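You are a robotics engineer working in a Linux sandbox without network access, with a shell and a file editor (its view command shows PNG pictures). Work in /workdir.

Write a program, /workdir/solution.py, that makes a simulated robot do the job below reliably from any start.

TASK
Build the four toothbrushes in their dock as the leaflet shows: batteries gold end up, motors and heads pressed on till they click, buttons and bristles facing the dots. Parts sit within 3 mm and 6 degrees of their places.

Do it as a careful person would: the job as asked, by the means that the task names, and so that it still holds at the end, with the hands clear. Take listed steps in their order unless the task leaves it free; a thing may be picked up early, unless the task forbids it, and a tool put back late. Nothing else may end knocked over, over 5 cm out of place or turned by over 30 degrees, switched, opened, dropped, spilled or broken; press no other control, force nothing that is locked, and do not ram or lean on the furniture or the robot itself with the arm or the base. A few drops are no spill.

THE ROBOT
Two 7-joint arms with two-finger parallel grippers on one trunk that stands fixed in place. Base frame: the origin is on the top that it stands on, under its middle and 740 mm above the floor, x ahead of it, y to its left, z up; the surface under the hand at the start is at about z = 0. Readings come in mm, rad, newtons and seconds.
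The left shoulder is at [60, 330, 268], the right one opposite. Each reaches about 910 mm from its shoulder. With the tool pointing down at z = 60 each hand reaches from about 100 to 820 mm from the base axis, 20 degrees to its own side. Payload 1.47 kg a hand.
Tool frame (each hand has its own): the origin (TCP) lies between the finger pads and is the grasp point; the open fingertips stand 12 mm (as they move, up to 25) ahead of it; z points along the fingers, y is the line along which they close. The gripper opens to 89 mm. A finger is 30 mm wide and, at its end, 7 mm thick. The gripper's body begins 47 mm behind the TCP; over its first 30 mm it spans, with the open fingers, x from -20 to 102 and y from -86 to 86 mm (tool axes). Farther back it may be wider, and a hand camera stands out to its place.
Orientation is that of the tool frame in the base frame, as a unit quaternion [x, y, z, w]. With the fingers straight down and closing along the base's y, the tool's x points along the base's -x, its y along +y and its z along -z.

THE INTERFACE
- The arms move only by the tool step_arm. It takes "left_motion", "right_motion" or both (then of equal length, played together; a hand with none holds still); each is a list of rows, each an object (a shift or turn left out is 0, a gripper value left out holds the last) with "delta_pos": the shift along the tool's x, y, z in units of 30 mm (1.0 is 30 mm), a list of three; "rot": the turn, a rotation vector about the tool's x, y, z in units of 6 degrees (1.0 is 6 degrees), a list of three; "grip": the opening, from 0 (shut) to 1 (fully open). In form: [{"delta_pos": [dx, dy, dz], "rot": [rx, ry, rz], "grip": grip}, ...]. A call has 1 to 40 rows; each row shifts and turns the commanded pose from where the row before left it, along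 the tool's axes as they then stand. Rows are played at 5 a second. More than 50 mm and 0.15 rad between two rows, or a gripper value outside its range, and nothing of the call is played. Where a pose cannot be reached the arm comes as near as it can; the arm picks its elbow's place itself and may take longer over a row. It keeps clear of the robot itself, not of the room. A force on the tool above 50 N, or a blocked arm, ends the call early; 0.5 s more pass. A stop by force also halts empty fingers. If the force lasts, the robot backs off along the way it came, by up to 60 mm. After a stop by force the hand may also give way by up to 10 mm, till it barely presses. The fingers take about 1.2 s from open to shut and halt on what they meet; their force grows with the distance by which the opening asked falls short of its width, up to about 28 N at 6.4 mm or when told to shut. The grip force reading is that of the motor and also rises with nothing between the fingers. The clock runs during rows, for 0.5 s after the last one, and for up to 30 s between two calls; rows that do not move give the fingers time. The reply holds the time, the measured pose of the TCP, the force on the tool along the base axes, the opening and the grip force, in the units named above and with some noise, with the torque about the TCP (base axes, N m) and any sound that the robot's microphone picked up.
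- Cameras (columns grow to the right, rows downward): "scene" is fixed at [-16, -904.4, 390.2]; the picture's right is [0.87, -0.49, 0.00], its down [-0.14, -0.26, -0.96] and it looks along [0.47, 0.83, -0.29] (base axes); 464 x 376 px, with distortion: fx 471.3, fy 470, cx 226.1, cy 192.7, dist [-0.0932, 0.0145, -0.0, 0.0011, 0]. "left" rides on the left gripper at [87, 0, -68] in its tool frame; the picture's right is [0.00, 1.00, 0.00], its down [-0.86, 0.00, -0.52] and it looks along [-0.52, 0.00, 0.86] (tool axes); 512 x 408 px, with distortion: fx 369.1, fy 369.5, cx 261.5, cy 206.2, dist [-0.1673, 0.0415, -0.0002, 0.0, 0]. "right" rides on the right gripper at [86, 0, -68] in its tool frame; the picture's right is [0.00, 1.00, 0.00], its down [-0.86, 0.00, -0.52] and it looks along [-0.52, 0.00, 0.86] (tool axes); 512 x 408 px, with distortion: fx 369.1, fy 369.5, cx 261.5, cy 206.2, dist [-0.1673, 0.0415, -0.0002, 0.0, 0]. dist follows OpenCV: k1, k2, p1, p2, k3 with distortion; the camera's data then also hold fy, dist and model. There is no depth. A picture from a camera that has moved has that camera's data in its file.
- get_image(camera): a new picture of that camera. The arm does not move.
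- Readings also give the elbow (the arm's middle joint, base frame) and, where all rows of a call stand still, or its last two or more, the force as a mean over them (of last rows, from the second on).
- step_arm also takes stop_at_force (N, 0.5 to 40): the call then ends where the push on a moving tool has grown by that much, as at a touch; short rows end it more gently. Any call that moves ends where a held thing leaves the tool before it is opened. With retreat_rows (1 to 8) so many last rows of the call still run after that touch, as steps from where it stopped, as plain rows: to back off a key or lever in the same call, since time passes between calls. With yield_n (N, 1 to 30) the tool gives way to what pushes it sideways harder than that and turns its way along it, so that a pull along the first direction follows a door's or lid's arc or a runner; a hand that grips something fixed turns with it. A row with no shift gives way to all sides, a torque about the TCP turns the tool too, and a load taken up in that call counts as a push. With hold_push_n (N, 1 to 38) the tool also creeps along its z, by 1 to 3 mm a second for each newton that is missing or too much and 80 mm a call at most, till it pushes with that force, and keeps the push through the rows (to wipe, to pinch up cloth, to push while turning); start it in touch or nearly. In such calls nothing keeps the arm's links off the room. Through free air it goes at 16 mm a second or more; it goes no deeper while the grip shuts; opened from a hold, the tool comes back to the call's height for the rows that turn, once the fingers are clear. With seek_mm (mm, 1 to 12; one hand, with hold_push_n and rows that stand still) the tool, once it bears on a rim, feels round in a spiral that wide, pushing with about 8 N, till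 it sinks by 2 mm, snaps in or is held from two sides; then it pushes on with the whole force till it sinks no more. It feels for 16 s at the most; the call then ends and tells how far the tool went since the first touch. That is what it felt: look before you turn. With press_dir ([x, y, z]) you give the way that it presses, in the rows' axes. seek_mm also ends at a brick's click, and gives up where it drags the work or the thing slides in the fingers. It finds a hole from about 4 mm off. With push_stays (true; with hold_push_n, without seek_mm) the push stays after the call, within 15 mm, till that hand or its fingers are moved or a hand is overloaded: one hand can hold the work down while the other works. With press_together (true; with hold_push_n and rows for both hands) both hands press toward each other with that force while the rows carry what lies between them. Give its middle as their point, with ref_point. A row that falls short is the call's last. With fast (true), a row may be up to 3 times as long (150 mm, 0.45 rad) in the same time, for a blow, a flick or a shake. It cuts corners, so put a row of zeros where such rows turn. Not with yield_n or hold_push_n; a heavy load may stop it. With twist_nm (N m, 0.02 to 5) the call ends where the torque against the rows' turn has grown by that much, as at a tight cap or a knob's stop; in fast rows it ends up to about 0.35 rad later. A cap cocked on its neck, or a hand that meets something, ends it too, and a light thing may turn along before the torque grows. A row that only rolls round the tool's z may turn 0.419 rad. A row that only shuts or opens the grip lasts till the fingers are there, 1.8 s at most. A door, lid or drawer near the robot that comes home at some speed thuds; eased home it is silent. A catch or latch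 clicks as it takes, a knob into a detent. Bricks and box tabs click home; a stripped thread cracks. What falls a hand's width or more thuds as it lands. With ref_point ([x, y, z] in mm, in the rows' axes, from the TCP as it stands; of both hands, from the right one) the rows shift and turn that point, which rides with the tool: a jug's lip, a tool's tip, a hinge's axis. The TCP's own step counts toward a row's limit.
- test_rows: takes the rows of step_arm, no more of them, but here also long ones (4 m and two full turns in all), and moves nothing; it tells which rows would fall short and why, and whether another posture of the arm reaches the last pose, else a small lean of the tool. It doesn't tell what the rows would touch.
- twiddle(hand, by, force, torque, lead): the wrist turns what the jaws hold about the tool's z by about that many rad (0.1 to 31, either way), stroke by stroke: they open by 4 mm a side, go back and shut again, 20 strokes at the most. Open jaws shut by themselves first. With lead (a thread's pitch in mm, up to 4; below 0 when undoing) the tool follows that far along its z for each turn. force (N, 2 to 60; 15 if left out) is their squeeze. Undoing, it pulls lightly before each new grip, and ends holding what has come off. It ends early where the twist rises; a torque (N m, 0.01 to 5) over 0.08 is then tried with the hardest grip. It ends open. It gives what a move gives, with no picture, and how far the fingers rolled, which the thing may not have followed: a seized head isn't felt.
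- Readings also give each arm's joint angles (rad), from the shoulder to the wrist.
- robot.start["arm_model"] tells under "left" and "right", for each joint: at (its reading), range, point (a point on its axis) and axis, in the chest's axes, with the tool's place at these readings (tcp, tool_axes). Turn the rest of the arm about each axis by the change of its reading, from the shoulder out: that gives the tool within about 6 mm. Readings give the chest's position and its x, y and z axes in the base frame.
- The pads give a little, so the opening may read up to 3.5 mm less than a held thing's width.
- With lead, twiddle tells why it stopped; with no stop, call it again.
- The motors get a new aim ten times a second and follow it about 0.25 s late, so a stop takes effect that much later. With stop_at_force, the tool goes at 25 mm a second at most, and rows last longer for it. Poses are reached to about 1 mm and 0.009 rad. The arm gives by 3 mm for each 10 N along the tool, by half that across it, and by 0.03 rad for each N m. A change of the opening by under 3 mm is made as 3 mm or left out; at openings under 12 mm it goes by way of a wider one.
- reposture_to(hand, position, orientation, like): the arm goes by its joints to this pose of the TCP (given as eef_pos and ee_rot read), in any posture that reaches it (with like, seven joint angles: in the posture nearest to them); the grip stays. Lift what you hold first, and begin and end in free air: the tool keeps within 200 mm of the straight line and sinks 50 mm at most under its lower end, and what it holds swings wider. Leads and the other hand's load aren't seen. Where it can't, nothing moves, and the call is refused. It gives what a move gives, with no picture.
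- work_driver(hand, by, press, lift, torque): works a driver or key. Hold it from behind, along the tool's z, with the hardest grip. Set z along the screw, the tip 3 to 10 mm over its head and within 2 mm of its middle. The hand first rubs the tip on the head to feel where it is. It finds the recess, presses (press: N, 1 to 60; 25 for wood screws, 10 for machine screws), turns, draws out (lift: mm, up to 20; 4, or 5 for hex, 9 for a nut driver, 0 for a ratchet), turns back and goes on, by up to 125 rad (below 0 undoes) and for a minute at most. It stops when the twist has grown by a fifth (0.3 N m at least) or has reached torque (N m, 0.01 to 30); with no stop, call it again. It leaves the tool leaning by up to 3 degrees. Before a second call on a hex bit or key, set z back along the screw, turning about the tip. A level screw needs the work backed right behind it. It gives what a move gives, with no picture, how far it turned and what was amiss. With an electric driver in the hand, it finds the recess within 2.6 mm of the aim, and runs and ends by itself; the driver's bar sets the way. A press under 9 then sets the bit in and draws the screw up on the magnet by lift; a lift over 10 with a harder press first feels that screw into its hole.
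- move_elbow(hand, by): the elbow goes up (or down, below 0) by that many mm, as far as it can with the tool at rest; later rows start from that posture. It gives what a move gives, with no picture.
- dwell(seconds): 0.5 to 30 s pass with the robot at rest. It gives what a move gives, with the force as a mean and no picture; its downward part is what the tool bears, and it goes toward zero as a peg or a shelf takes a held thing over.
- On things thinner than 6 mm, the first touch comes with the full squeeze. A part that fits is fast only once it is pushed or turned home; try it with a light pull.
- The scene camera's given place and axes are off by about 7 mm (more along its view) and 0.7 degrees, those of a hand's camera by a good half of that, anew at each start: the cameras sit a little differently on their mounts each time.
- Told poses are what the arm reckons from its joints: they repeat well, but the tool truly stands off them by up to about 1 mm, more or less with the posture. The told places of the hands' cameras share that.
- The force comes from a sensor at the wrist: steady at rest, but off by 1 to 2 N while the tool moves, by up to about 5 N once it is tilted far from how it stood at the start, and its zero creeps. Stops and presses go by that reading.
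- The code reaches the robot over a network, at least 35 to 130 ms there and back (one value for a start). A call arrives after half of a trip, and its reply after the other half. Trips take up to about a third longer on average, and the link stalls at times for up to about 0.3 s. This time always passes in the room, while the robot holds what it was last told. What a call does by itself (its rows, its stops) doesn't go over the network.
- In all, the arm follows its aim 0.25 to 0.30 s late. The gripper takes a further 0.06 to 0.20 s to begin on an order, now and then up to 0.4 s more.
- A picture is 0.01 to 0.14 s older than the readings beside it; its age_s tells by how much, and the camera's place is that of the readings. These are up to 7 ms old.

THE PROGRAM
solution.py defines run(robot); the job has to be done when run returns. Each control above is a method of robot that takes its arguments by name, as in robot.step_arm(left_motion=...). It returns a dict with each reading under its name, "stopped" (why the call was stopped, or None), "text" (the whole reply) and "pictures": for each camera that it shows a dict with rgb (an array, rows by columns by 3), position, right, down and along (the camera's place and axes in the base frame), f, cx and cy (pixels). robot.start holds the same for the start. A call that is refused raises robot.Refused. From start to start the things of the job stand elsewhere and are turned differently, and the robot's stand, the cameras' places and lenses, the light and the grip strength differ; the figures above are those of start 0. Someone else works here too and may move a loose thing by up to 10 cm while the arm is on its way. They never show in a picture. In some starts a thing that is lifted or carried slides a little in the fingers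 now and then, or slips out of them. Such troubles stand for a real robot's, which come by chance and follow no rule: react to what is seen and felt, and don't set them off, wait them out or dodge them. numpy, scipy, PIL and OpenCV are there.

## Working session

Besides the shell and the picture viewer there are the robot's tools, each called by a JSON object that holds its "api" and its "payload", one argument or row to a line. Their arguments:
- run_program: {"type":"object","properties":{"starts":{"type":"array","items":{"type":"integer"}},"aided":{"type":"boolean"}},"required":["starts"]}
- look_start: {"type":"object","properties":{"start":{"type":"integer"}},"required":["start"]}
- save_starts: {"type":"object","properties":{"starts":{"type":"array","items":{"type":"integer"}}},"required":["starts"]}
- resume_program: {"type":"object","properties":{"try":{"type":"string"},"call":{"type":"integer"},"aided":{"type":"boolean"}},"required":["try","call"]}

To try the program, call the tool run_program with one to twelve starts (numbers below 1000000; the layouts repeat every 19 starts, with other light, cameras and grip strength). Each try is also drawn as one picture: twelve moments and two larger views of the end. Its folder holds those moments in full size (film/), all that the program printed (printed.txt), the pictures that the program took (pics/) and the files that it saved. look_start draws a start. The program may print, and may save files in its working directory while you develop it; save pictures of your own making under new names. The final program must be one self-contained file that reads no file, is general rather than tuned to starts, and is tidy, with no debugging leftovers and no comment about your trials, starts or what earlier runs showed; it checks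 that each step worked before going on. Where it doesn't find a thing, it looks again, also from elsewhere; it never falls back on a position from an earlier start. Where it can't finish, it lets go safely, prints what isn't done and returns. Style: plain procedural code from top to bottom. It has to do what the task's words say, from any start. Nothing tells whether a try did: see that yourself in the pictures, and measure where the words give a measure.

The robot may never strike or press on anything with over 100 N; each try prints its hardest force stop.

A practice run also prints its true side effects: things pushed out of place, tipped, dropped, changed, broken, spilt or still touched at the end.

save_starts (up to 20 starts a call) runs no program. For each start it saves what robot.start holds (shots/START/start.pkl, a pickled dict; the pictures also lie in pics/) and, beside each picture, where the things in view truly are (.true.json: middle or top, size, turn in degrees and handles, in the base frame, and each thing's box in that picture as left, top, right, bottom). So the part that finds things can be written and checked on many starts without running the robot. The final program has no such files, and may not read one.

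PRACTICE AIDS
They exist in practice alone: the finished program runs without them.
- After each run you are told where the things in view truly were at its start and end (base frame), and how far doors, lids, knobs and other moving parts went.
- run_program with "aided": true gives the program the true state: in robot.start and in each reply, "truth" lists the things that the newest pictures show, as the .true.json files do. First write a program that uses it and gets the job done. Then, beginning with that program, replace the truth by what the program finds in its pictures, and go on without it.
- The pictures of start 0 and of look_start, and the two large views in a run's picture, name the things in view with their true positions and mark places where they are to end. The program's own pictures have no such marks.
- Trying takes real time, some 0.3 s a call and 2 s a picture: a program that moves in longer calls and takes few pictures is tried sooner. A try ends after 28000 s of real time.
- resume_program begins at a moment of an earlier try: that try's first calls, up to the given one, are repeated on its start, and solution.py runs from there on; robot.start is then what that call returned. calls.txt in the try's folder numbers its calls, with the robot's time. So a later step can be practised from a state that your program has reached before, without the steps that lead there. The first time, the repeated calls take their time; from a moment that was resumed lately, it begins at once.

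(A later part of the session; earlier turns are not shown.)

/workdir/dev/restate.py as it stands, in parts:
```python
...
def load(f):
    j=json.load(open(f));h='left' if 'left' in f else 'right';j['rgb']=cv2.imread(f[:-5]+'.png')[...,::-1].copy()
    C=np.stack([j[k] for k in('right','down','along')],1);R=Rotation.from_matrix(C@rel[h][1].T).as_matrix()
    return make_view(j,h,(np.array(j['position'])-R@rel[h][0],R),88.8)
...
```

```bash
cd /workdir && cat > dev/knocks.py <<'E'
import glob,pickle,sys,numpy as np,os
for r in sorted(sum((glob.glob('/workdir/runs/'+a) for a in sys.argv[1:]),[])):
    F=sorted(glob.glob(r+'/[0-9]*.pkl'))
    if not F:continue
    last={};ev=[];n=0
    for f in F:
        try:d=pickle.load(open(f,'rb'))
        except Exception:continue
        T=d.get('truth')
        if not T or 'S' not in d:continue
        n+=1
        parts=d['S'].get('parts',[]);aw=d['S'].get('at_work') or {}
        for q in parts:
            if q['state']!='docked' or q['kind'] not in('handle','motor','head'):continue
            t=[t for t in T if t['name']==f"{q['colour']} brush {q['kind']}" and 'centre' in t]
            if not t:continue
            t=t[0];k=(q['kind'],q['hole']);now=(np.array(t['centre']),t['yaw'],f[-7:-4])
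            if q['kind']!='handle' and q['done'] and t['centre'][2]>{'motor':135,'head':192}[q['kind']] and (k,'L') not in last:
                ev.append(f"{f[-7:-4]} LOOSE {q['colour']} {q['kind']} z {t['centre'][2]}");last[k,'L']=1
            if k in last and q['done'] and q['kind']=='handle':
                dp=np.abs(now[0]-last[k][0]).max();dy=abs((now[1]-last[k][1]+180)%360-180)
                if dp>1.5 or dy>1.5:ev.append(f"{last[k][2]}-{now[2]} {q['colour'][0]} d{dp:.0f} y{dy:.0f} ({aw.get('colour','')[:1]} {aw.get('kind')}{aw.get('hole')})")
            last[k]=now
    if n:print(os.path.basename(r),n,'; '.join(ev))
E
python3 dev/knocks.py '0[3-4]*' 2>&1 | cut -c1-330
```

```text
030_start81 12 
031_start86 6 
032_start86 12 
033_start94 24 017-018 t d0 y2 (g ring1)
034_start100 216 
034_start103 291 134-135 b d1 y3 (b motor0); 136-137 b d1 y2 (b motor0); 137-138 b d1 y4 (b motor0)
034_start105 229 
034_start107 204 
034_start110 209 
034_start112 290 127-128 b d1 y2 (b motor0)
034_start113 442 299-300 b d0 y3 (b motor0); 370-371 p d1 y18 (p motor1); 371-372 p d1 y18 (p motor1)
034_start97 199 057-058 b d1 y5 (g battery0); 111-112 o d1 y3 (o motor2)
035_start112 156 
036_start114 376 
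036_start115 390 
036_start117 833 
036_start118 754 059-060 b d0 y2 (g battery0)
038_start0 3 
039_start0 87 
040_start120 358 
040_start121 518 
040_start123 371 254-255 b d1 y8 (g ring1); 255 LOOSE blue motor z 136.0; 321 LOOSE blue head z 193.0
040_start125 489 128-129 b d0 y2 (b motor0)
041_start0 200 
042_start127 647 352-353 o d1 y2 (t motor3)
042_start128 468 
042_start130 442 087-088 p d1 y3 (g battery1); 094-095 o d1 y3 (g battery2); 143-144 t d1 y2 (g battery3); 175-176 b d1 y2 (b motor0)
042_start133 614 519-520 b d5 y0 (t head3); 519-520 p d5 y0 (t head3); 519-520 o d4 y0 (t head3); 519-520 t d4 y0 (t head3)
048_start225 94 
048_start226 64 
048_start227 78 
049_start225 123 
049_start226 108 
049_start227 57 
```

```bash
cd /workdir && grep -E "^\[[0-9]+\|(25[2-5])\]" runs/040_start123/log.txt | cut -c1-210; echo; grep -E "^\[[0-9]+\|(51[7-9]|52[01])\]" runs/042_start133/log.txt | cut -c1-210; python3 - <<'E'
import pickle,numpy as np
for r,ns in(('040_start123',(253,254,255)),('042_start133',(518,519,520))):
  for n in ns:
    d=pickle.load(open(f'/workdir/runs/{r}/{n:03d}.pkl','rb'));l=d['last']
    print(r,n,d['call'],d['hand'],[(h,l[h+'_eef_pos'],l[h+'_ee_rot'],l[h+'_joint angles']) for h in('left','right') if abs(l[h+'_eef_pos'][1])<600],d['S']['dock'][0].round(1))
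E
```

```text
[1584|253]   refine green ring (view,view,view) -> None score 0.68 mid [541.8  36.7   9. ] tilt 90 head 65 T[0.2 0.3 1. ] tilt 90 yaw 65.0
[1596|254]   refine green ring (view) 1 -> None score 0.68 mid [541.9  36.8   9. ] tilt 89 head 66 T[0.1 0.2 1. ] tilt 90 yaw 65.0
[1596|254]   shows green ring (view) -> 0.54 
[1599|254]      sound [530.4, 42.3, 28.8] [-0.1, 1.1, 0.4] None ['heard: pop']
[1599|254]   close_on left 9 -> True 8.7
[1600|254]  pick green ring -> False left in_hand [-7.9  4.5 22.3] axis [  0.4 -57.3  -0.3] cost 8.3 R(yaw 155.6 pitch 52.5) op 8.7
[1600|254]  > set_down green ring
[1602|255]   fit_held green ring view -> None d [0.  0.3 0. ] foot [-7.9  4.5 22.3] T[-0.2 -0.5  0.4] tilt 90 yaw -163.0 vs 90
[1603|255]   REFUSED reposture_to it found no way there; nothing moved [0.28, 0.12, 0.48, 2.48, 0.74, -0.45, -0.52] [0.24, -0.12, 0.21, 2.53, 0.76, 0.27, 1.15] [529.2, 40.3, 205.9] [495.13, 128.68, 173.43]
[1611|255]     SHORT l p[516.  103.9 178.5] r 509 yaw -111 pitch 7 by [-0.7  2.4 -2.5] [ 0.1 -0.   0.4  2.5  0.8  0.   0.6] t: 2467.1 left_eef_pos: [515.3, 106.3, 176.0] left_ee_rot: [0.877, 0.366, 0.178, 0.258
[1622|255]   let_go green ring loose -> None [402.3 152.4  21.4] tilt 51.7
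[1622|255]  > inspect green ring

[2778|518]   refine orange head (view,view,view) -> None score 0.19 mid [ 360.5 -367.1   50. ] tilt 0 head -170 T?
[2785|519]   refine orange head (view) 1 -> None score 0.19 mid [ 360.2 -366.9   50. ] tilt 0 head -170 T?
[2785|519]   shows orange head (view) -> 0.04 
[2792|519]   close_on right 11.50 -> False 20.3
[2794|519]     SHORT r p[ 360.2 -366.9  120.9] r 302 yaw -163 pitch 0 by [ 1.3 -7.  -0.4] [-0.1 -0.4 -0.   2.8  0.   0.8 -0.3] t: 3887.0 left_eef_pos: [369.8, 639.7, 380.4] left_ee_rot: [-0.707, 0.708, -0.001, 
[2794|519]   TROUBLE pick the fingers missed the orange head
[2794|519]  TROUBLE install the fingers missed the orange head
[2794|519] > recover orange head
[2794|519] > install teal head
[2794|519]  > inspect teal head
040_start123 253 1584 left [('left', [533.0, 40.3, 130.3], [0.198, 0.975, -0.023, 0.102], [-0.367, 0.469, 0.993, 2.03, -0.646, 0.724, -2.545])] [329.9 -30.1  48. ]
040_start123 254 1596 left [('left', [529.7, 42.0, 78.6], [0.875, -0.196, 0.432, 0.095], [0.211, 0.578, 0.503, 2.466, 0.435, -0.852, -0.394])] [329.9 -30.1  48. ]
040_start123 255 1602 left [('left', [530.6, 40.9, 78.4], [0.877, -0.189, 0.431, 0.095], [0.234, 0.578, 0.489, 2.457, 0.45, -0.848, -0.382])] [329.9 -30.1  48. ]
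042_start133 518 2778 right [('right', [369.4, -379.5, 135.0], [0.994, -0.036, -0.105, -0.004], [-0.194, -0.229, 0.044, 2.536, -0.007, 1.044, -0.077])] [329.8 -30.7  48. ]
042_start133 519 2785 right [('right', [360.7, -367.0, 120.9], [0.996, 0.087, 0.0, -0.001], [-0.14, -0.408, 0.016, 2.773, 0.01, 0.775, -0.305])] [329.8 -30.7  48. ]
042_start133 520 2799 right [('right', [352.7, -282.8, 168.9], [-0.001, 0.995, -0.002, 0.104], [0.651, -0.803, -0.489, 2.866, -0.534, 0.874, -2.562])] [329.8 -30.7  48. ]
```

```bash
cd /workdir && wc -l src/*.py && cat src/10_head.py src/40_arm.py
```

```text
  186 src/10_head.py
  214 src/20_pictures.py
  424 src/30_find.py
  317 src/40_arm.py
  156 src/50_look.py
  244 src/60_plan.py
  317 src/70_steps.py
   38 src/90_run.py
 1896 total
"""Builds four toothbrushes in their dock, in the order of the leaflet.

Lengths are in mm and angles in degrees, in the base frame unless a name says otherwise.
A pose is a point p and a rotation matrix R. A part's p is the middle of its lower end,
its z axis runs to its upper end, and its x axis points to the button or the bristles.
"""
import itertools
from collections import namedtuple

import cv2
import numpy as np
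from scipy.optimize import least_squares, linear_sum_assignment
from scipy.spatial.distance import cdist
from scipy.spatial.transform import Rotation

# ---------------------------------------------------------------- the things

COLOURS = ('blue', 'pink', 'orange', 'teal')
RING_FOR = {'blue': 'yellow', 'pink': 'green', 'orange': 'purple', 'teal': 'red'}

# A part is a row of cylinders. 'ends' tells which of their end faces show, 'shift' moves one off the axis,
# and 'box' makes it a box with these half widths.
Band = namedtuple('Band', 'low high radius paint ends shift box', defaults=(None, (False, True), (0, 0), None))
BOTH, LOWER, NEITHER = (True, True), (True, False), (False, False)
SHAPES = {
    'handle': [Band(0, 78, 12.5, 'own', BOTH)],
    'battery': [Band(0, 34.5, 7, 'black', LOWER), Band(34.5, 48.5, 7, 'gold')],
    'motor': [Band(0, 36.3, 12.4, 'own', LOWER), Band(36.3, 44.4, 12.4, 'white'), Band(46, 55, 5.5), Band(55, 74, 1.7)],
    'ring': [Band(0, 9, 10.3, 'own', BOTH)],
    'head': [Band(0, 10, 6.5, 'own', LOWER), Band(10, 17.5, 6.5, 'white', NEITHER), Band(17.5, 48, 4.7, 'white', NEITHER),
             Band(47, 74.5, 4.5, 'white', shift=(-0.3, 0), box=(2, 5.3)), Band(54, 73.5, 5.5, 'own', shift=(6.7, 0), box=(4.1, 4.8))],
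}
BORES = {'handle': [Band(78, 78, 8)], 'ring': [Band(9, 9, 6.2)], 'battery': [Band(50, 50, 2.6)]}
BODY = {'handle': 78, 'battery': 48.5, 'motor': 46, 'ring': 9, 'head': 76}  # the length that a part rests on
BUTTON = 24  # how far up the motor its button is

# How a part is gripped: its width, the stretch that the pads may bear on, and how far above its lower end
# the pads should best end and must end at least for it to go into its place; and where its button is.
Grip = namedtuple('Grip', 'width low high best least button', defaults=[None])
GRIPS = {'handle': Grip(25, 15, 78, 45, 14), 'battery': Grip(14, 10, 48, 28, 14), 'motor': Grip(25, 8, 46, 22, 5, BUTTON),
         'ring': Grip(20.6, 0, 9, 1.5, -1), 'head': Grip(11.5, 48, 76, 34, 20)}
HOVER = 50  # how far above a grip the hand takes its last look
STEEPEST = 65  # how far the tool may lean when it stands a part up

# Heights at a part's place: of its seat, of the rim that it must pass, of what the fingers would meet
# and of the top of all that stands there; and what shows of the thing that takes it.
Place = namedtuple('Place', 'seat rim shoulder top target')
PLACES = {
    'handle': Place(20, 48, 48, 48, [Band(48, 48, 13.3)]),
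    'battery': Place(62, 98, 98, 98, [Band(60, 98, 12.5), Band(98, 98, 8)]),
    'motor': Place(98, 111, 98, 112, [Band(70, 98, 12.5, ends=NEITHER), Band(98, 110.5, 7)]),
    'ring': Place(144, 154, 144, 172, [Band(125, 144, 12.5), Band(144, 154, 5.5), Band(154, 172, 1.7)]),
    'head': Place(154, 172, 153, 172, [Band(135, 144, 12.5, ends=NEITHER), Band(144, 153, 10.3), Band(154, 172, 1.7)]),
}

# The dock's frame lies on its top, amid the holes; the dots are toward its -x.
HOLES = np.array([[0, 90., 0], [0, 30, 0], [0, -30, 0], [0, -90, 0]])
DOTS = HOLES - [34, 0, 0]
BOARD_TOP, DOCK_TOP = 12, 48
LEAFLET_WIDTH, LEAFLET_HEIGHT, LEAFLET_LEAN = 420, 265, 0.466
CLUTTER = 92  # no loose part stands taller
# The battery cups, ring pegs and head pegs, in the frame of the board's top.
FIXTURES = [Band(0, height, radius, shift=(x, side * y)) for y in (190, 252, 314, 376)
            for x, side, radius, height in ((-45, 1, 12.7, 12), (-85, -1, 5, 9), (0, -1, 2, 16))]
# The robot's own body: the flanges of the two posts that the arms stand on, the foot of the mast between them,
# and balls (x, y, z, radius) for the mast and for the room round the posts that the robot keeps its hands out of.
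FLANGES = [Band(0, 14, 62.5, shift=(60, y)) for y in (-330, 330)]
FOOT = [Band(0, 110, 55), Band(0, 110, 40, shift=(45, 0))]
MAST = [[*band.shift, z, band.radius] for band in FOOT for z in range(0, band.high, 15)]
MAST += [[-70, 0, 95, 45]] + [[(100 - z) / 4, 0, z, 40] for z in range(100, 820, 30)]
POSTS = [[60, y, z, 48] if z < 100 else [66, y, z, 62] for y in (-330, 330) for z in range(0, 280, 15)]
POSTS += [[72 + (69 - radius) * np.cos(angle), y + (69 - radius) * np.sin(angle), z, radius] for y in (-330, 330)
          for z, radius in ((34, 3), (48, 15), (65, 20), (78, 20), (90, 20)) for angle in np.radians(range(0, 360, radius))]

# The ranges of hue, saturation and value of each paint in white light.
PAINTS = {
    'blue': ((211, 225), (.45, 1), (.2, 9)),
    'teal': ((163, 190), (.42, 1), (.2, 9)),
    'green': ((88, 135), (.32, 1), (.2, 9)),
    'purple': ((257, 285), (.32, 1), (.22, 9)),
    'pink': ((-32, -3), (.24, .42), (.38, 9)),
    'red': ((-5, 8), (.52, 1), (.26, 9)),
    'orange': ((16, 24), (.60, 1), (.28, 9)),
    'yellow': ((45, 58), (.50, 1), (.5, 9)),
    'gold': ((36, 44), (.48, 1), (.3, 9)),
    'wood': ((27, 38), (.24, .5), (.45, 9)),
    'black': ((-180, 180), (0, 1), (0, .18)),
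    'white': ((-180, 180), (0, .12), (.78, 9)),
}

FAINT, CLEAR = 0.13, 0.25  # scores of a part that may be there, and of one that is

S = {}  # what is known: the robot, its last readings, the cameras' corrections and the things
RANDOM = np.random.default_rng(0)
SIDE, OTHER = {'left': 1, 'right': -1}, {'left': 'right', 'right': 'left'}
UP = np.array([0., 0, 1])
DOWN = np.diag([-1., 1, -1])
EYE = np.array([87., 0, -68])  # a hand's camera in its tool's frame


class Trouble(Exception):
    """A step did not work out."""


# ---------------------------------------------------------------- geometry

def unit(v):
    return v / np.maximum(np.linalg.norm(v, axis=-1, keepdims=True), 1e-9)


def turn(axis, radians):
    """Rotation matrices about one axis, for one angle or many."""
    k = np.cross(np.eye(3), unit(np.array(axis, float)))
    radians = np.asarray(radians, float)[..., None, None]
    return np.eye(3) + np.sin(radians) * k + (1 - np.cos(radians)) * (k @ k)


def about_y(degrees):
    return turn([0, 1, 0], np.radians(degrees))


def about_z(degrees):
    return turn(UP, np.radians(degrees))


def heading(v):
    return np.degrees(np.arctan2(v[..., 1], v[..., 0]))


def wrap(degrees):
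    return (degrees + 180) % 360 - 180


def circle(n):
    return about_z(np.arange(n) * 360 / n)[:, :, 0]


def grid(*ranges):
    return np.stack(np.meshgrid(*ranges, indexing='ij'), -1).astype(float)


def ground(X):
    """Height of what lies under these points: table, board or dock."""
    on_board = (np.abs((X - S['board'][0]) @ S['board'][1])[..., :2] < [157, 422]).all(-1)
    on_dock = (np.abs((X - S['dock'][0]) @ S['dock'][1] + [8, 0, 0])[..., :2] < [42, 125]).all(-1)
    return np.where(on_dock, DOCK_TOP, on_board * BOARD_TOP)


def off_post(p):
    """The level way to this point from the nearer of the two posts that the arms stand on."""
    return (p - [60, np.copysign(330, p[1]), 0]) * [1, 1, 0]


def middle(part):
    return part['p'] + part['R'][:, 2] * BODY[part['kind']] / 2


def tilt_of(part):
    return np.degrees(np.arccos(np.clip(part['R'][2, 2], -1, 1)))


def name(part):
    return f"{part['colour']} {part['kind']}"


def others(part=None):
    """The parts whose places are known, but for this one."""
    return [other for other in S['parts'] if other['state'] in ('loose', 'docked') and other is not part]


def in_front(part):
    """The known parts that may hide this one: all others but those of its own brush in the dock."""
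    return [other for other in others(part) if part['state'] == 'loose' or other['state'] == 'loose' or other['hole'] != part['hole']]


def climb(score, x, spread, rounds, brood=20):
    """Improves each row of x by random steps that shrink; gives the rows and their scores."""
    rows = np.arange(len(x))
    for k in range(rounds):
        steps = RANDOM.normal(size=(len(x), brood, x.shape[1])) * (np.arange(brood) > 0)[:, None]
        variants = x[:, None] + steps * spread[:, None] * 0.75 ** k
        scores = score(variants.reshape(-1, x.shape[1])).reshape(len(x), brood)
        x = variants[rows, scores.argmax(1)]
    return x, scores.max(1)


# ---------------------------------------------------------------- what is in the way

def surface(p, R, bands):
    """Points on these bands, about 3 mm apart."""
    points = []
    for band in bands:
        rim = band.radius * circle(max(6, round(2 * band.radius)))
        for z in np.linspace(band.low, band.high, round((band.high - band.low) / 3) + 2):
            points.append(rim + [*band.shift, z])
        points += [rim[::2] / 2 + [*band.shift, z] for z in (band.low, band.high)]
    return np.concatenate(points) @ R.T + p


def top_edges(frame, xs, ys):
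    along_x, along_y = grid(np.arange(*xs, 3), ys, [0]), grid(xs, np.arange(*ys, 3), [0])
    return np.r_[along_x.reshape(-1, 3), along_y.reshape(-1, 3)] @ frame[1].T + frame[0]


def arm_balls(hand, q):
    """Balls (x, y, z, radius) for each posture: those that fill the upper arm, the elbow and the wrist."""
    p, R, joints, axes = forward(hand, q)
    joints, axes = joints.swapaxes(0, 1), axes.swapaxes(0, 1) * SIDE[hand]
    upper_arm = [joints[1] - side * axes[1] - far * axes[2] for side, far in
                 ((0, 0), (35, 0), (68, 0), (68, 40), (68, 80), (68, 118), (35, 118), (0, 118), (0, 160), (0, 200), (0, 245))]
    elbow = list(np.linspace(joints[3] + 65 * axes[3], joints[4] + 260 * axes[4], 4)) + [joints[3]]
    elbow += [joints[4] + back * axes[4] for back in (170, 215)]
    wrist = [joints[4] + back * axes[4] + side * axes[5] for back, side in ((125, 0), (100, 40), (50, 45), (0, 45), (0, 0))]
    wrist += [p - R[:, :, 2] * back for back in (175, 210, 245, 270)]
    return [np.insert(np.stack(centres, 1), 3, 46, axis=2) for centres in (upper_arm, elbow, wrist)]


def whole_arm(hand):
    """Balls round this arm as it stands, from the shoulder to the fingers, with room to spare."""
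    p, R = pose(hand)
    gripper = np.c_[np.array([[0, 0, -20], [0, 0, -70], [0, 0, -120], EYE]) @ R.T + p, np.full(4, 55)]
    return np.concatenate([balls[0] for balls in arm_balls(hand, joint_angles(hand)[None])] + [gripper]) + [0, 0, 0, 18]


def obstacles(hand, spot=None, but=None):
    """Balls on all that the hand must not touch; they lie closer together round the spot."""
    points = [surface(part['p'], part['R'], SHAPES[part['kind']]) for part in others(but)]
    points += [top_edges(S['dock'], (-50, 34), (-125, 125)), top_edges(S['board'], (-155, 155), (-420, 420))]
    points += [surface(*S['board'], FIXTURES), surface(0, np.eye(3), FLANGES)]
    sheet = grid([0], np.arange(-LEAFLET_WIDTH / 2 - 6, LEAFLET_WIDTH / 2 + 7, 3), np.arange(0, LEAFLET_HEIGHT + 6, 3))
    sheet[..., 0] = LEAFLET_LEAN * sheet[..., 2] - 2
    points += [sheet.reshape(-1, 3) @ S['leaflet'][1].T + S['leaflet'][0]]
    points += [np.c_[cloth, np.full(len(cloth), z)] for cloth in S['cloths'] for z in (5, 20, 35, 50)]
    points = np.concatenate(points)
    keep = np.arange(len(points)) % 7 == 0
    if spot is not None:
        keep |= np.linalg.norm(points - spot, axis=1) < 70
    return np.concatenate([np.c_[points[keep], np.zeros(keep.sum())], whole_arm(OTHER[hand]), MAST, POSTS])


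def gripper_boxes(opening):
    """The gripper as boxes in the tool's frame: lower corners, upper corners and the room that each wants."""
    half, tip = opening / 2, fingertip(opening)
    fingers = [((-15, half, tip - 40), (15, half + 7, tip), 0), ((-9, half, tip - 42), (9, half + 13, tip - 10), 0),
               ((-12, half, tip - 60), (12, half + 30, tip - 38), 1), ((-10, 0, -90), (10, 52 + 0.4 * opening, -35), 2)]
    boxes = fingers + [((a[0], -b[1], a[2]), (b[0], -a[1], b[2]), room) for a, b, room in fingers]
    boxes += [((-22, -51, -80), (34, 51, -47), 2), ((-38, -51, -160), (38, 51, -80), 3),
              ((-58, -18, -122), (-35, 18, -83), 3), ((35, -18, -110), (111, 18, -64), 5)]
    return [np.array(column, float) for column in zip(*boxes)]


def gripper_gap(p, R, boxes, balls):
    """The least distance between the gripper and the balls, up to 30 mm."""
    local = (balls[:, :3] - p) @ R
    near = (np.abs(local - [26, 0, -67]) < balls[:, 3:] + [115, 120, 123]).all(1)
    local = local[near, None]
    distance = np.linalg.norm(np.maximum(np.maximum(boxes[0] - local, local - boxes[1]), 0), axis=2)
    return (distance - balls[near, 3:] - boxes[2]).min(initial=30)


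def ground_gap(p, R, boxes):
    """The gripper's least height over table, board and dock, for each of these points."""
    corners = np.array([[np.where(upper, high, low) for upper in itertools.product((0, 1), repeat=3)]
                        for low, high in zip(*boxes[:2])]).reshape(-1, 3)
    X = p[:, None] + corners @ R.T
    return (X[..., 2] - ground(X) - np.repeat(boxes[2], 8)).min(1)


def ball_gap(these, those):
    return (cdist(these[:, :3], those[:, :3]) - these[:, 3:] - those[:, 3]).min()


def arm_is_clear(hand, q, balls):
    """Whether, in all these postures, the arm keeps clear of the balls and the hand clear of its own upper arm."""
    boxes = gripper_boxes(60)
    return all(ball_gap(np.r_[elbow, wrist], balls) > 8 and ball_gap(wrist, upper_arm) > 20
               and gripper_gap(p, R, boxes, upper_arm) > 20
               for p, R, upper_arm, elbow, wrist in zip(*forward(hand, q)[:2], *arm_balls(hand, q)))


# ---------------------------------------------------------------- moving the arms

def call(control, **arguments):
    """Runs one of the robot's controls, keeps its readings and notes a click of the part at work."""
    S['last'] = getattr(S['robot'], control)(**arguments)
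    if 'snap' in S['last']['text']:
        S['at_work']['clicked'] = True
    return S['last']


def pose(hand):
    return np.array(S['last'][hand + '_eef_pos']), Rotation.from_quat(S['last'][hand + '_ee_rot']).as_matrix()


def joint_angles(hand):
    return np.array(S['last'][hand + '_joint angles'])


def opening_of(hand):
    return S['last'][hand + '_opening']


def holds(hand):
    return S['held'] is not None and S['held']['hand'] == hand


def forward(hand, q):
    """For each posture: the tool's pose, and a point and the axis of each joint."""
    model = S['model'][hand]
    R, shift = np.tile(np.eye(3), (len(q), 1, 1)), np.tile(S['chest'], (len(q), 1))
    points, axes = [], []
    for j, (point, axis) in enumerate(zip(model['point'], model['axis'])):
        points.append(R @ point + shift)
        axes.append(R @ axis)
        R = R @ turn(axis, q[:, j] - model['at'][j])
        shift = points[-1] - R @ point
    return R @ model['tcp'] + shift, R @ np.transpose(model['tool_axes']), np.stack(points, 1), np.stack(axes, 1)


def solve(hand, q, p, R, free=1, rounds=12):
    """Moves each posture's free joints till the tool has this pose; gives them and their room to the joints' limits."""
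    for _ in range(rounds):
        tool_p, tool_R, points, axes = forward(hand, q)
        error = np.c_[(p - tool_p) / 300, Rotation.from_matrix(R @ tool_R.transpose(0, 2, 1)).as_rotvec()]
        J = np.concatenate([np.cross(axes, tool_p[:, None] - points) / 300, axes], 2).transpose(0, 2, 1) * free
        step = (J.transpose(0, 2, 1) @ np.linalg.solve(J @ J.transpose(0, 2, 1) + np.eye(6) / 1000, error[..., None]))[..., 0]
        q = q + step / np.maximum(1, 2 * np.abs(step).max(1, keepdims=True))
    low, high = np.transpose(S['model'][hand]['range'])
    q = (q - (low + high) / 2 + np.pi) % (2 * np.pi) - np.pi + (low + high) / 2
    return q, np.where(np.linalg.norm(error, axis=1) < 0.002, np.minimum(q - low, high - q).min(1), -1)


def posture(hand, p, R, balls, back=0):
    """A good posture for the pose shifted by 'back', from which the tool can go on to the pose; or None."""
    model = S['model'][hand]
    wrist = p - 250 * R[:, 2] - model['point'][0] - S['chest']
    bearing = np.radians(heading(wrist)) * model['axis'][0][2]
    q = np.array([[bearing - 0.7 * swivel, -0.2, swivel, 2.1, *bend, 0] for swivel in np.arange(-1.5, 1.6, 0.5)
                  for bend in ((0, 1), (1.5, 1), (-1.5, 1), (0, -1))])
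    _, tool_R, _, axes = forward(hand, q)
    q[:, 6] = np.arctan2((np.cross(tool_R[:, :, 0], R[:, 0]) * axes[:, 6]).sum(1), tool_R[:, :, 0] @ R[:, 0])
    lower, room = solve(hand, q, p, R, np.arange(7) != 2, 22)
    upper, upper_room = solve(hand, lower, p + back, R, 1, 6)
    room = np.minimum.reduce([room, upper_room, 2 - np.abs(lower[:, 4]), np.abs(lower[:, 5]), lower[:, 1] + 1.3])
    cost = np.abs(lower[:, 2]) + 0.3 * np.abs(lower[:, 4]) + 5 * np.maximum(0.4 - room, 0)
    for i in np.argsort(cost):
        if room[i] > 0.08 and arm_is_clear(hand, np.array([lower[i], upper[i]]), balls):
            return upper[i]
    return None


def rows_to(hand, p, R, mm):
    start_p, start_R = pose(hand)
    spin = Rotation.from_matrix(start_R.T @ R).as_rotvec()
    count = int(max(np.linalg.norm(p - start_p) / mm, np.linalg.norm(spin) / 0.14)) + 1
    return [{'delta_pos': ((p - start_p) @ start_R @ turn(spin, np.linalg.norm(spin) * i / count) / count / 30).tolist(),
             'rot': (np.degrees(spin) / count / 6).tolist()} for i in range(count)]


def move(hand, p, R=None, mm=30, **options):
    """Moves the tool in a straight line, so many mm a row; tells whether something stopped it."""
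    rows = rows_to(hand, p, pose(hand)[1] if R is None else R, mm)
    for i in range(0, len(rows), 40):
        if call('step_arm', **{hand + '_motion': rows[i:i + 40]}, **options)['stopped']:
            return True
    return False


def in_reach(hand, p, R):
    """Whether the arm can take the tool to this pose in a straight line."""
    return 'every row is in reach' in S['robot'].test_rows(**{hand + '_motion': rows_to(hand, p, R, 30)})['text']


def glide(hand, p, R, **options):
    """Moves the tool in a straight line, if the arm can follow that; tells whether it got there."""
    if in_reach(hand, p, R):
        move(hand, p, R, **options)
        check_hold()
    return np.linalg.norm(pose(hand)[0] - p) < 8


def lift(hand, mm):
    move(hand, pose(hand)[0] + mm * UP)
    check_hold()


def settle(hand, p, R):
    """Brings the tool as near to a pose as the joints' friction allows."""
    for _ in range(2):
        if move(hand, p, R, 5, stop_at_force=6) or np.linalg.norm(p - pose(hand)[0]) < 3:
            break
    for _ in range(4):
        error = p - pose(hand)[0]
        if np.linalg.norm(error[:2]) < 0.3 or np.linalg.norm(error) > 3:
            break
        move(hand, pose(hand)[0] + 0.6 * error)


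def set_opening(hand, mm):
    if abs(opening_of(hand) - mm) > 1.5:
        call('step_arm', **{hand + '_motion': [{'grip': min(mm / 89, 1)}]})


def path_is_clear(hand, start, goal, balls, room):
    """Whether the arm can go by its joints from one posture to another, with so much room round the hand and its load."""
    path, boxes = np.linspace(start, goal, int(np.abs(goal - start).max() * 12) + 8), gripper_boxes(opening_of(hand))
    p, R, _, _ = forward(hand, path)
    for i in range(len(path)):
        gap = min(gripper_gap(p[i], R[i], boxes, balls), ground_gap(p[i:i + 1] - CLUTTER * UP, R[i], boxes)[0] + BOARD_TOP)
        if holds(hand):
            load = S['held']['grasp']['in_hand']
            centres = (load[0] + np.linspace(0, 76, 7)[:, None] * load[1][:, 2]) @ R[i].T + p[i]
            gap = min(gap, ball_gap(np.c_[centres, np.full(7, 12)], balls), centres[:, 2].min() - CLUTTER)
        if gap < room or p[i, 0] < -60:  # nothing is known of the room behind the robot
            return False
    return arm_is_clear(hand, path, balls)


def swing(hand, q, balls):
    """Goes to a posture by the joints, in short stretches, and tells whether it got there.

    On straight moves the arm picks its own elbow, so the path is checked from the posture that it has each time."""
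    for stretches in range(int(np.abs(q - joint_angles(hand))[:6].max() / 0.9) + 1, 0, -1):
        start = joint_angles(hand)
        if not path_is_clear(hand, start, q, balls, 11):
            return False
        goal = start + (q - start) / stretches
        points, frames, _, _ = forward(hand, np.linspace(start, goal, 7)[1:])
        try:
            call('reposture_to', hand=hand, position=points[-1].tolist(), like=goal.tolist(),
                 orientation=Rotation.from_matrix(frames[-1]).as_quat().tolist())
        except S['robot'].Refused:
            if not holds(hand) or not all(glide(hand, p, R) for p, R in zip(points, frames)):
                return False
        check_hold()
        if S['last']['stopped']:
            raise Trouble(f'the {hand} arm was stopped on its way')
    return True


def way_out(p, level):
    """Points from p up to a level; from beside a post they also lead out into the open."""
    points = [p + max(level - p[2], 0) * UP]
    if np.linalg.norm(off_post(p)) < 185:
        points = [p + max(min(level, 170) - p[2], 0) * UP, points[0] + 200 * unit(off_post(p)) - off_post(p)]
    return [p] + [point for point in points if np.linalg.norm(point - p) > 1]


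def way_is_clear(hand, way, R, balls):
    """Whether gripper and wrist pass all things where a way out leads sideways."""
    boxes, things = gripper_boxes(opening_of(hand)), balls[balls[:, 3] == 0]
    wrist = np.c_[-np.outer((175, 225, 275), R[:, 2]), np.full(3, 46)]
    return all(min(gripper_gap(p, R, boxes, things), ball_gap(wrist + [*p, 0], things)) > 8
               for one, two in zip(way, way[1:]) if np.linalg.norm((two - one)[:2]) > 1 for p in np.linspace(one, two, 8))


def travel(hand, p, R, back=0):
    """Goes up, across and down to a pose shifted by 'back', as low as is safe; tells whether it got there."""
    balls = obstacles(hand)
    q = posture(hand, p, R, balls, back)
    if q is None:
        return False
    for level in range(100, 451, 35):
        start_p, start_R = pose(hand)
        going, coming = way_out(start_p, level), way_out(p + back, level)[::-1]
        (first,), _ = solve(hand, joint_angles(hand)[None], going[-1], start_R)
        (last,), room = solve(hand, q[None], coming[0], R)
        if (room[0] > 0.03 and path_is_clear(hand, first, last, balls, 15)
                and way_is_clear(hand, going, start_R, balls) and way_is_clear(hand, coming, R, balls)):
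            for point in going[1:]:
                move(hand, point)
                check_hold()
            if swing(hand, last, balls):
                return (np.linalg.norm(pose(hand)[0] - coming[0]) < 8
                        and all(glide(hand, point, R, mm=20, stop_at_force=6) for point in coming[1:]))
    return False


def park(hand):
    """Takes an arm out of the way, to its own side."""
    p, R = np.array([370., 640 * SIDE[hand], 380]), about_z(90 * SIDE[hand]) @ DOWN
    for _ in range(3):
        if np.linalg.norm(pose(hand)[0] - p) < 10 or travel(hand, p, R):
            return
        start = pose(hand)[0]
        move(hand, start + 50 * UP + 25 * unit((p - start) * [1, 1, 0]), stop_at_force=6)
    raise Trouble(f'the {hand} arm finds no way back')


def reach(hand, p, R, back):
    """Takes the tool to a pose shifted by 'back', and tells whether it can go on from there to the pose."""
    park(OTHER[hand])
    return travel(hand, p, R, back) and in_reach(hand, p, R)


def check_hold():
    """Notices when the held part has left the fingers."""
    part = S['held']
    if part and opening_of(part['hand']) < part['grasp']['width'] - 4:
        part['state'], S['held'] = 'lost', None
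        raise Trouble(f'the {name(part)} slipped out of the fingers')
```

```bash
cd /workdir && cat src/70_steps.py src/90_run.py
```

```text
# ---------------------------------------------------------------- handling the parts

def close_on(hand, width):
    """Shuts the fingers and tells whether they hold something that wide."""
    call('step_arm', **{hand + '_motion': [{'grip': 0}]})
    return -3.5 < opening_of(hand) - width < 2.5


def let_go(part, state):
    """Opens the fingers a little, notes where the part is left, and lifts the hand clear of it."""
    (p, R), (foot, turned) = pose(part['hand']), part['grasp']['in_hand']
    part.update(p=p + R @ foot, R=R @ turned, state=state)
    S['held'] = None
    set_opening(part['hand'], part['grasp']['width'] + 10)
    move(part['hand'], p + 45 * UP, mm=10)


def pick(part, aims=(True, False)):
    """Takes a loose part, and tells whether the grip is fit for putting it in its place."""
    for hand, grasp, direct in ways_to_take(part, aims):
        set_opening(hand, grasp['opening'])
        if reach(hand, grasp['p'], grasp['R'], grasp['back']):
            break
    else:
        part['hemmed_in'] = True
        raise Trouble(f'there is no way to grip the {name(part)}')

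    views = [picture(hand)]
    before = dict(part)
    refine(part, views, 1)
    if shows(part, views) < min(FAINT, 0.5 * part['score']) - 0.04 * part['setbacks']:
        raise Trouble(f'the {name(part)} is not where it was')
    axis = 2 if abs(part['R'][2, 2]) < 0.9 else 0
    swivel = about_z(wrap(heading(part['R'][:, axis]) - heading(before['R'][:, axis])) * (axis == 2 or part['kind'] == 'head'))
    p, R = middle(part) + swivel @ (grasp['p'] - middle(before)), swivel @ grasp['R']
    p[2] = grasp['p'][2]

    settle(hand, p + grasp['back'] / 2, R)
    move(hand, p, R, 3, stop_at_force=5)
    if (pose(hand)[0] - p) @ unit(grasp['back']) > 2.5 or not close_on(hand, grasp['width']):
        set_opening(hand, grasp['opening'])
        move(hand, p + grasp['back'])
        raise Trouble(f'the fingers missed the {name(part)}')

    foot, turned = grasp['in_hand']
    if part['kind'] == 'head':
        front = turned[:, 0] @ np.array([[0, 1, 0], np.cross([0, 1, 0], turned[:, 2])]).T
        turned = turned @ about_z(np.round(heading(front) / 90) * 90 - heading(front)).T
    grasp.update(p=p, R=R, in_hand=(foot + (p - pose(hand)[0])[2] * R[2], turned))
    part.update(state='held', grasp=grasp, hand=hand, carried=False, hemmed_in=False)
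    S['held'] = part
    move(hand, p + grasp['back'], mm=12)
    check_hold()
    return direct


def set_down(part):
    """Sets the held part down in the open, from where it can be taken with a better grip, or else where it was."""
    hand, grasp = part['hand'], part['grasp']
    part['regrips'].append(grasp['in_hand'][1][:, 2])
    look_at_held(part)
    poses = list(itertools.islice(rest_poses(hand, part, grasp, obstacles(hand)), 16))
    for p, R in itertools.chain((rest for rest in poses if suits_next_grip(part, *rest)), poses, [(grasp['p'], grasp['R'])]):
        if reach(hand, p, R, HOVER * UP):
            break
    else:
        p, R = pose(hand)[0] * [1, 1, 0], pose(hand)[1]
    move(hand, p - UP, R, 3, stop_at_force=4)
    check_hold()
    let_go(part, 'loose')


def shift_out(part):
    """Drags or pushes a part that the fingers cannot get round toward the open."""
    first = nearer_hand(middle(part))
    for hand in (first, OTHER[first]):
        park(OTHER[hand])
        for way in ways_to_shift(hand, part):
            set_opening(hand, 0)
            if reach(hand, way['p'], way['R'], way['back']):
                settle(hand, way['p'], way['R'])
                if move(hand, way['p'] - (5 + way['feel']) * UP, way['R'], 1, stop_at_force=3) and way['feel']:
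                    lift(hand, -1.2)
                move(hand, pose(hand)[0] + way['shift'], mm=4, stop_at_force=10)
                lift(hand, 10)
                move(hand, pose(hand)[0] + way['back'])
                return


def make_room(part):
    """Takes the nearest loose neighbour of a part elsewhere or, if there is none, shifts the part itself."""
    near = [other for other in others(part) if other['state'] == 'loose' and not other.get('moved_aside')]
    other = min(near, key=lambda other: np.linalg.norm(middle(other) - middle(part)), default=None)
    if other and np.linalg.norm(middle(other) - middle(part)) < 80:
        other['moved_aside'] = True
        inspect(other)
        pick(other, (False,))
        set_down(other)
    else:
        shift_out(part)


def carry_to_place(part):
    """Brings the held part over its place, and gives a picture from there."""
    hand, place, grasp = part['hand'], PLACES[part['kind']], part['grasp']
    poses = itertools.islice(dock_poses(hand, part, grasp, obstacles(hand, place_of(part, place.rim))), 6)
    if not any(reach(hand, p, R, (place.top + 36 - lowest_height(part, grasp)) * UP) for p, R in poses):
        raise Trouble(f'the {name(part)} cannot be brought to its place')
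    part['carried'] = True
    return look_at_held(part)


def look_at_held(part):
    view = picture(part['hand'])
    check_hold()
    fit_held(part, view)
    return view


def line_up(part, view, height):
    """Brings the held part's lower end upright to this height over its target, and gives that target."""
    target, _ = fit_target(part, view)
    foot, turned = part['grasp']['seen']
    R = Rotation.align_vectors([UP], [part['R'][:, 2]])[0].as_matrix() @ view['tool'][1]
    if part['kind'] == 'head':
        R = about_z(heading(-S['dock'][1][:, 0]) - heading(R @ turned[:, 0])) @ R
    settle(part['hand'], target + height * UP - R @ foot, R)
    return target


def insert(part):
    """Carries the held part to its place and lowers it in, feeling round for the opening if it meets the rim."""
    hand, place, grasp = part['hand'], PLACES[part['kind']], part['grasp']
    view = carry_to_place(part)
    if not (fit_dock([view]) and part['kind'] == 'handle' or fit_target(part, view)[1]):
        check_dock(OTHER[hand])
        below = part_below(part)
        if below and not is_seated(below):
            below.update(state='lost', clicked=False, done=False)
            raise Trouble(f'the {name(below)} is no longer in its place')
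        view = carry_to_place(part)
    line_up(part, view, place.top + 12)
    target = line_up(part, look_at_held(part), place.rim + 3)

    # The camera tells least about the direction in which it looks, so the opening is sought mostly along that.
    R = pose(hand)[1]
    spots = grid(np.arange(-5, 5.1, 0.25), np.arange(-3, 3.1, 0.25), [0]).reshape(-1, 3)
    chance = (1 + ((spots / [1.8, 1, 1]) ** 2).sum(1)) ** -2.5
    spots = spots @ about_z(heading(R[:, 0])).T + target - R @ grasp['seen'][0] * [1, 1, 0]
    near = np.exp(-(cdist(spots, spots) / 0.7) ** 4)

    def depth():
        return place.rim - (pose(hand)[0] + R @ grasp['in_hand'][0])[2]

    for attempt in range(28):
        move(hand, pose(hand)[0] - (place.rim - depth() - lowest_height(part, grasp) + 0.5) * UP, mm=1.5, stop_at_force=4)
        check_hold()
        if depth() < 4.5 and (attempt % 5 == 0 or depth() < -2):
            look_at_held(part)
        if depth() >= 4.5:
            return
        p = pose(hand)[0] * [1, 1, 0]
        chance *= 1 - 0.85 * near[np.linalg.norm(spots - p, axis=1).argmin()]
        lift(hand, max(depth(), 0) + 2.5)
        move(hand, pose(hand)[0] + spots[(near @ chance).argmax()] - p, stop_at_force=4)
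    lift(hand, place.top + 25 - place.rim)
    raise Trouble(f'the {name(part)} would not go in')


def press_home(part):
    """Presses the gripped part down, harder each time, till it clicks; a head for so long that its motor is pressed again too."""
    rows = [{'delta_pos': [0, 0, 0]}] * (14 if part['kind'] == 'head' else 6)
    for force in (19, 24, 30):
        if not part['clicked']:
            call('step_arm', **{part['hand'] + '_motion': rows}, hold_push_n=force)


def is_seated(part):
    """Looks whether a part sits in its place, from a second side if the first leaves a doubt."""
    spot = place_of(part, PLACES[part['kind']].top)
    for bearing in (180, 0):
        for view in look_round(part['hand'], spot, (bearing,), 200, 45 if bearing else 25):
            fit_dock([view])
            if fit_seated(part, view):
                if part['kind'] == 'handle' and bore_shows(part, [view]) < 0:
                    turn_over(part)
                return True
    return False


def bring(part):
    """Brings a part from wherever it lies into its place."""
    if part['hemmed_in'] and part['setbacks'] > 2 and part['state'] == 'loose':
        make_room(part)
    for _ in range(4):
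        inspect(part)
        if pick(part):
            break
        set_down(part)
    else:
        raise Trouble(f'the {name(part)} could not be set down for a better grip')
    insert(part)
    if part['kind'] == 'head':
        press_home(part)
    let_go(part, 'docked')
    if not is_seated(part):
        part['state'] = 'lost'
        raise Trouble(f'the {name(part)} does not sit in its place')
    if tilt_of(part) > 90:
        part['state'] = 'loose'
        pick(part, (False,))
        raise Trouble(f'the {name(part)} was put in upside down')


# ---------------------------------------------------------------- turning and pressing in the dock

def reach_round(part, height):
    """Lowers the open fingers to this height on a part in the dock, with the camera before it; gives the tool's pose."""
    p, R = part['p'] + (height + fingertip(GRIPS[part['kind']].width)) * UP, S['dock'][1] @ DOWN
    for hand in (part['hand'], OTHER[part['hand']]):
        set_opening(hand, GRIPS[part['kind']].width + 10)
        if reach(hand, p, R, HOVER * UP):
            part['hand'] = hand
            settle(hand, p + 20 * UP, R)
            settle(hand, p, R)
            return p, R
    raise Trouble(f'the {name(part)} cannot be reached in the dock')


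def turn_hand(hand, degrees):
    """Turns the upright tool on the spot."""
    rows = int(abs(degrees) / 15) + 1
    call('step_arm', **{hand + '_motion': [{'rot': [0, 0, float(-degrees / rows / 6)]}] * rows})


def off_the_dot(bearing):
    return wrap(heading(-S['dock'][1][:, 0]) - bearing)


def click_motor(motor):
    """Turns the motor on its handle till the button faces the dot, and presses it home."""
    p, R = reach_round(motor, 30)
    hand = motor['hand']
    for attempt in range(12):
        bearing = button_bearing(motor, picture(hand))
        error = 100 * SIDE[hand] if bearing is None else off_the_dot(bearing)
        motor['done'] = motor['clicked'] and abs(error) < 2 + attempt / 6
        if motor['done']:
            break
        if error * SIDE[hand] < -15:
            turn_hand(hand, -error)
        if not close_on(hand, 25):
            break
        turn_hand(hand, error)
        if abs(error) < 15:
            press_home(motor)
        set_opening(hand, 35)
        settle(hand, p, R)
    set_opening(hand, 35)
    lift(hand, HOVER)


def click_head(head, degrees=0):
    """Grips a head on its motor, presses it home and turns it, with the whole brush, by so much."""
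    reach_round(head, 48)
    hand = head['hand']
    turn_hand(hand, -degrees)
    if close_on(hand, GRIPS['head'].width):
        press_home(head)
        turn_hand(hand, degrees)
    set_opening(hand, GRIPS['head'].width + 10)
    lift(hand, HOVER)


def face_the_dot(head):
    """Checks that a brush's bristles and button face the dot, turns it if they don't, and tells whether they do."""
    motor = part_below(part_below(head))
    for _ in range(3):
        front = look_round(head['hand'], place_of(head, 165), (180,), 200, 45)
        refine(head, look_round(head['hand'], place_of(head, 180), (180,), 170, 15))
        bearings = [heading(head['R'][:, 0])] + [button_bearing(motor, view) for view in front]
        errors = np.array([off_the_dot(bearing) for bearing in bearings if bearing is not None])
        if np.abs(errors).max() < 4.5 or abs(errors.mean()) < 2:
            break
        click_head(head, errors.mean())
    return np.abs(errors).max() < 6


def install(part):
    """Does what is left to do for one part."""
    S['at_work'] = part
    if part['state'] != 'docked':
        bring(part)
    if part['kind'] == 'motor':
        click_motor(part)
    elif part['kind'] == 'head':
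        if not part['clicked']:
            click_head(part)
        part['done'] = part['clicked'] and face_the_dot(part)
    else:
        part['done'] = True
    if not part['done']:
        if not is_seated(part):
            part['state'] = 'lost'
        raise Trouble(f'the {name(part)} is not yet clicked on facing its dot')


def recover(part):
    """After a setback: empties the hand, and finds out where a part that was lost has gone."""
    if S['held']:
        set_down(S['held'])
    if part['state'] == 'lost' and part.get('carried') and is_seated(part):
        part['state'] = 'docked'
    if any(other['state'] == 'lost' for other in S['parts']):
        survey()


# ---------------------------------------------------------------- the job

def attempt(step, *arguments):
    """Runs a step; if it fails, prints why. Tells whether it worked."""
    try:
        step(*arguments)
        return True
    except (Trouble, S['robot'].Refused, ValueError, cv2.error) as trouble:  # the last two: a fit had nothing to go by
        print(f'Setback: {trouble}')
        return False


def next_part():
    """The part that is due by the leaflet's order; one that keeps giving trouble waits for the others of its kind."""
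    ready = [part for part in S['parts'] if not part['done'] and part['setbacks'] < 8
             and (part['kind'] == 'handle' or part_below(part)['state'] == 'docked')]
    return min(ready, key=lambda part: (list(SHAPES).index(part['kind']), part['setbacks'] // 3), default=None)


def run(robot):
    S.update(robot=robot, last=robot.start, model=robot.start['arm_model'], chest=np.array(robot.start['chest position']),
             mount={hand: np.zeros(6) for hand in SIDE}, white={}, parts=[], cloths=[], decoys=[], held=None, at_work={})
    # Till they are found, the hands keep clear of these as if they stood in the middle of the work space.
    S.update(dock=(np.array([310., 0, DOCK_TOP]), np.eye(3)), board=(np.array([340., 0, BOARD_TOP]), np.eye(3)),
             leaflet=(np.array([490., 0, 0]), np.eye(3)))
    if not any(attempt(get_bearings) for _ in range(3)):
        print('Not done: none of the toothbrushes is built.')
        return

    while part := next_part():
        if not attempt(install, part):
            part['setbacks'] += 1
            any(attempt(recover, part) for _ in range(3))

    for hand in SIDE:
        attempt(park, hand)
    left = [f"{name(part)} of brush {part['hole'] + 1}" for part in S['parts'] if not part['done']]
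    print('Not done: ' + ', '.join(left) if left else 'All four toothbrushes are built.')
```

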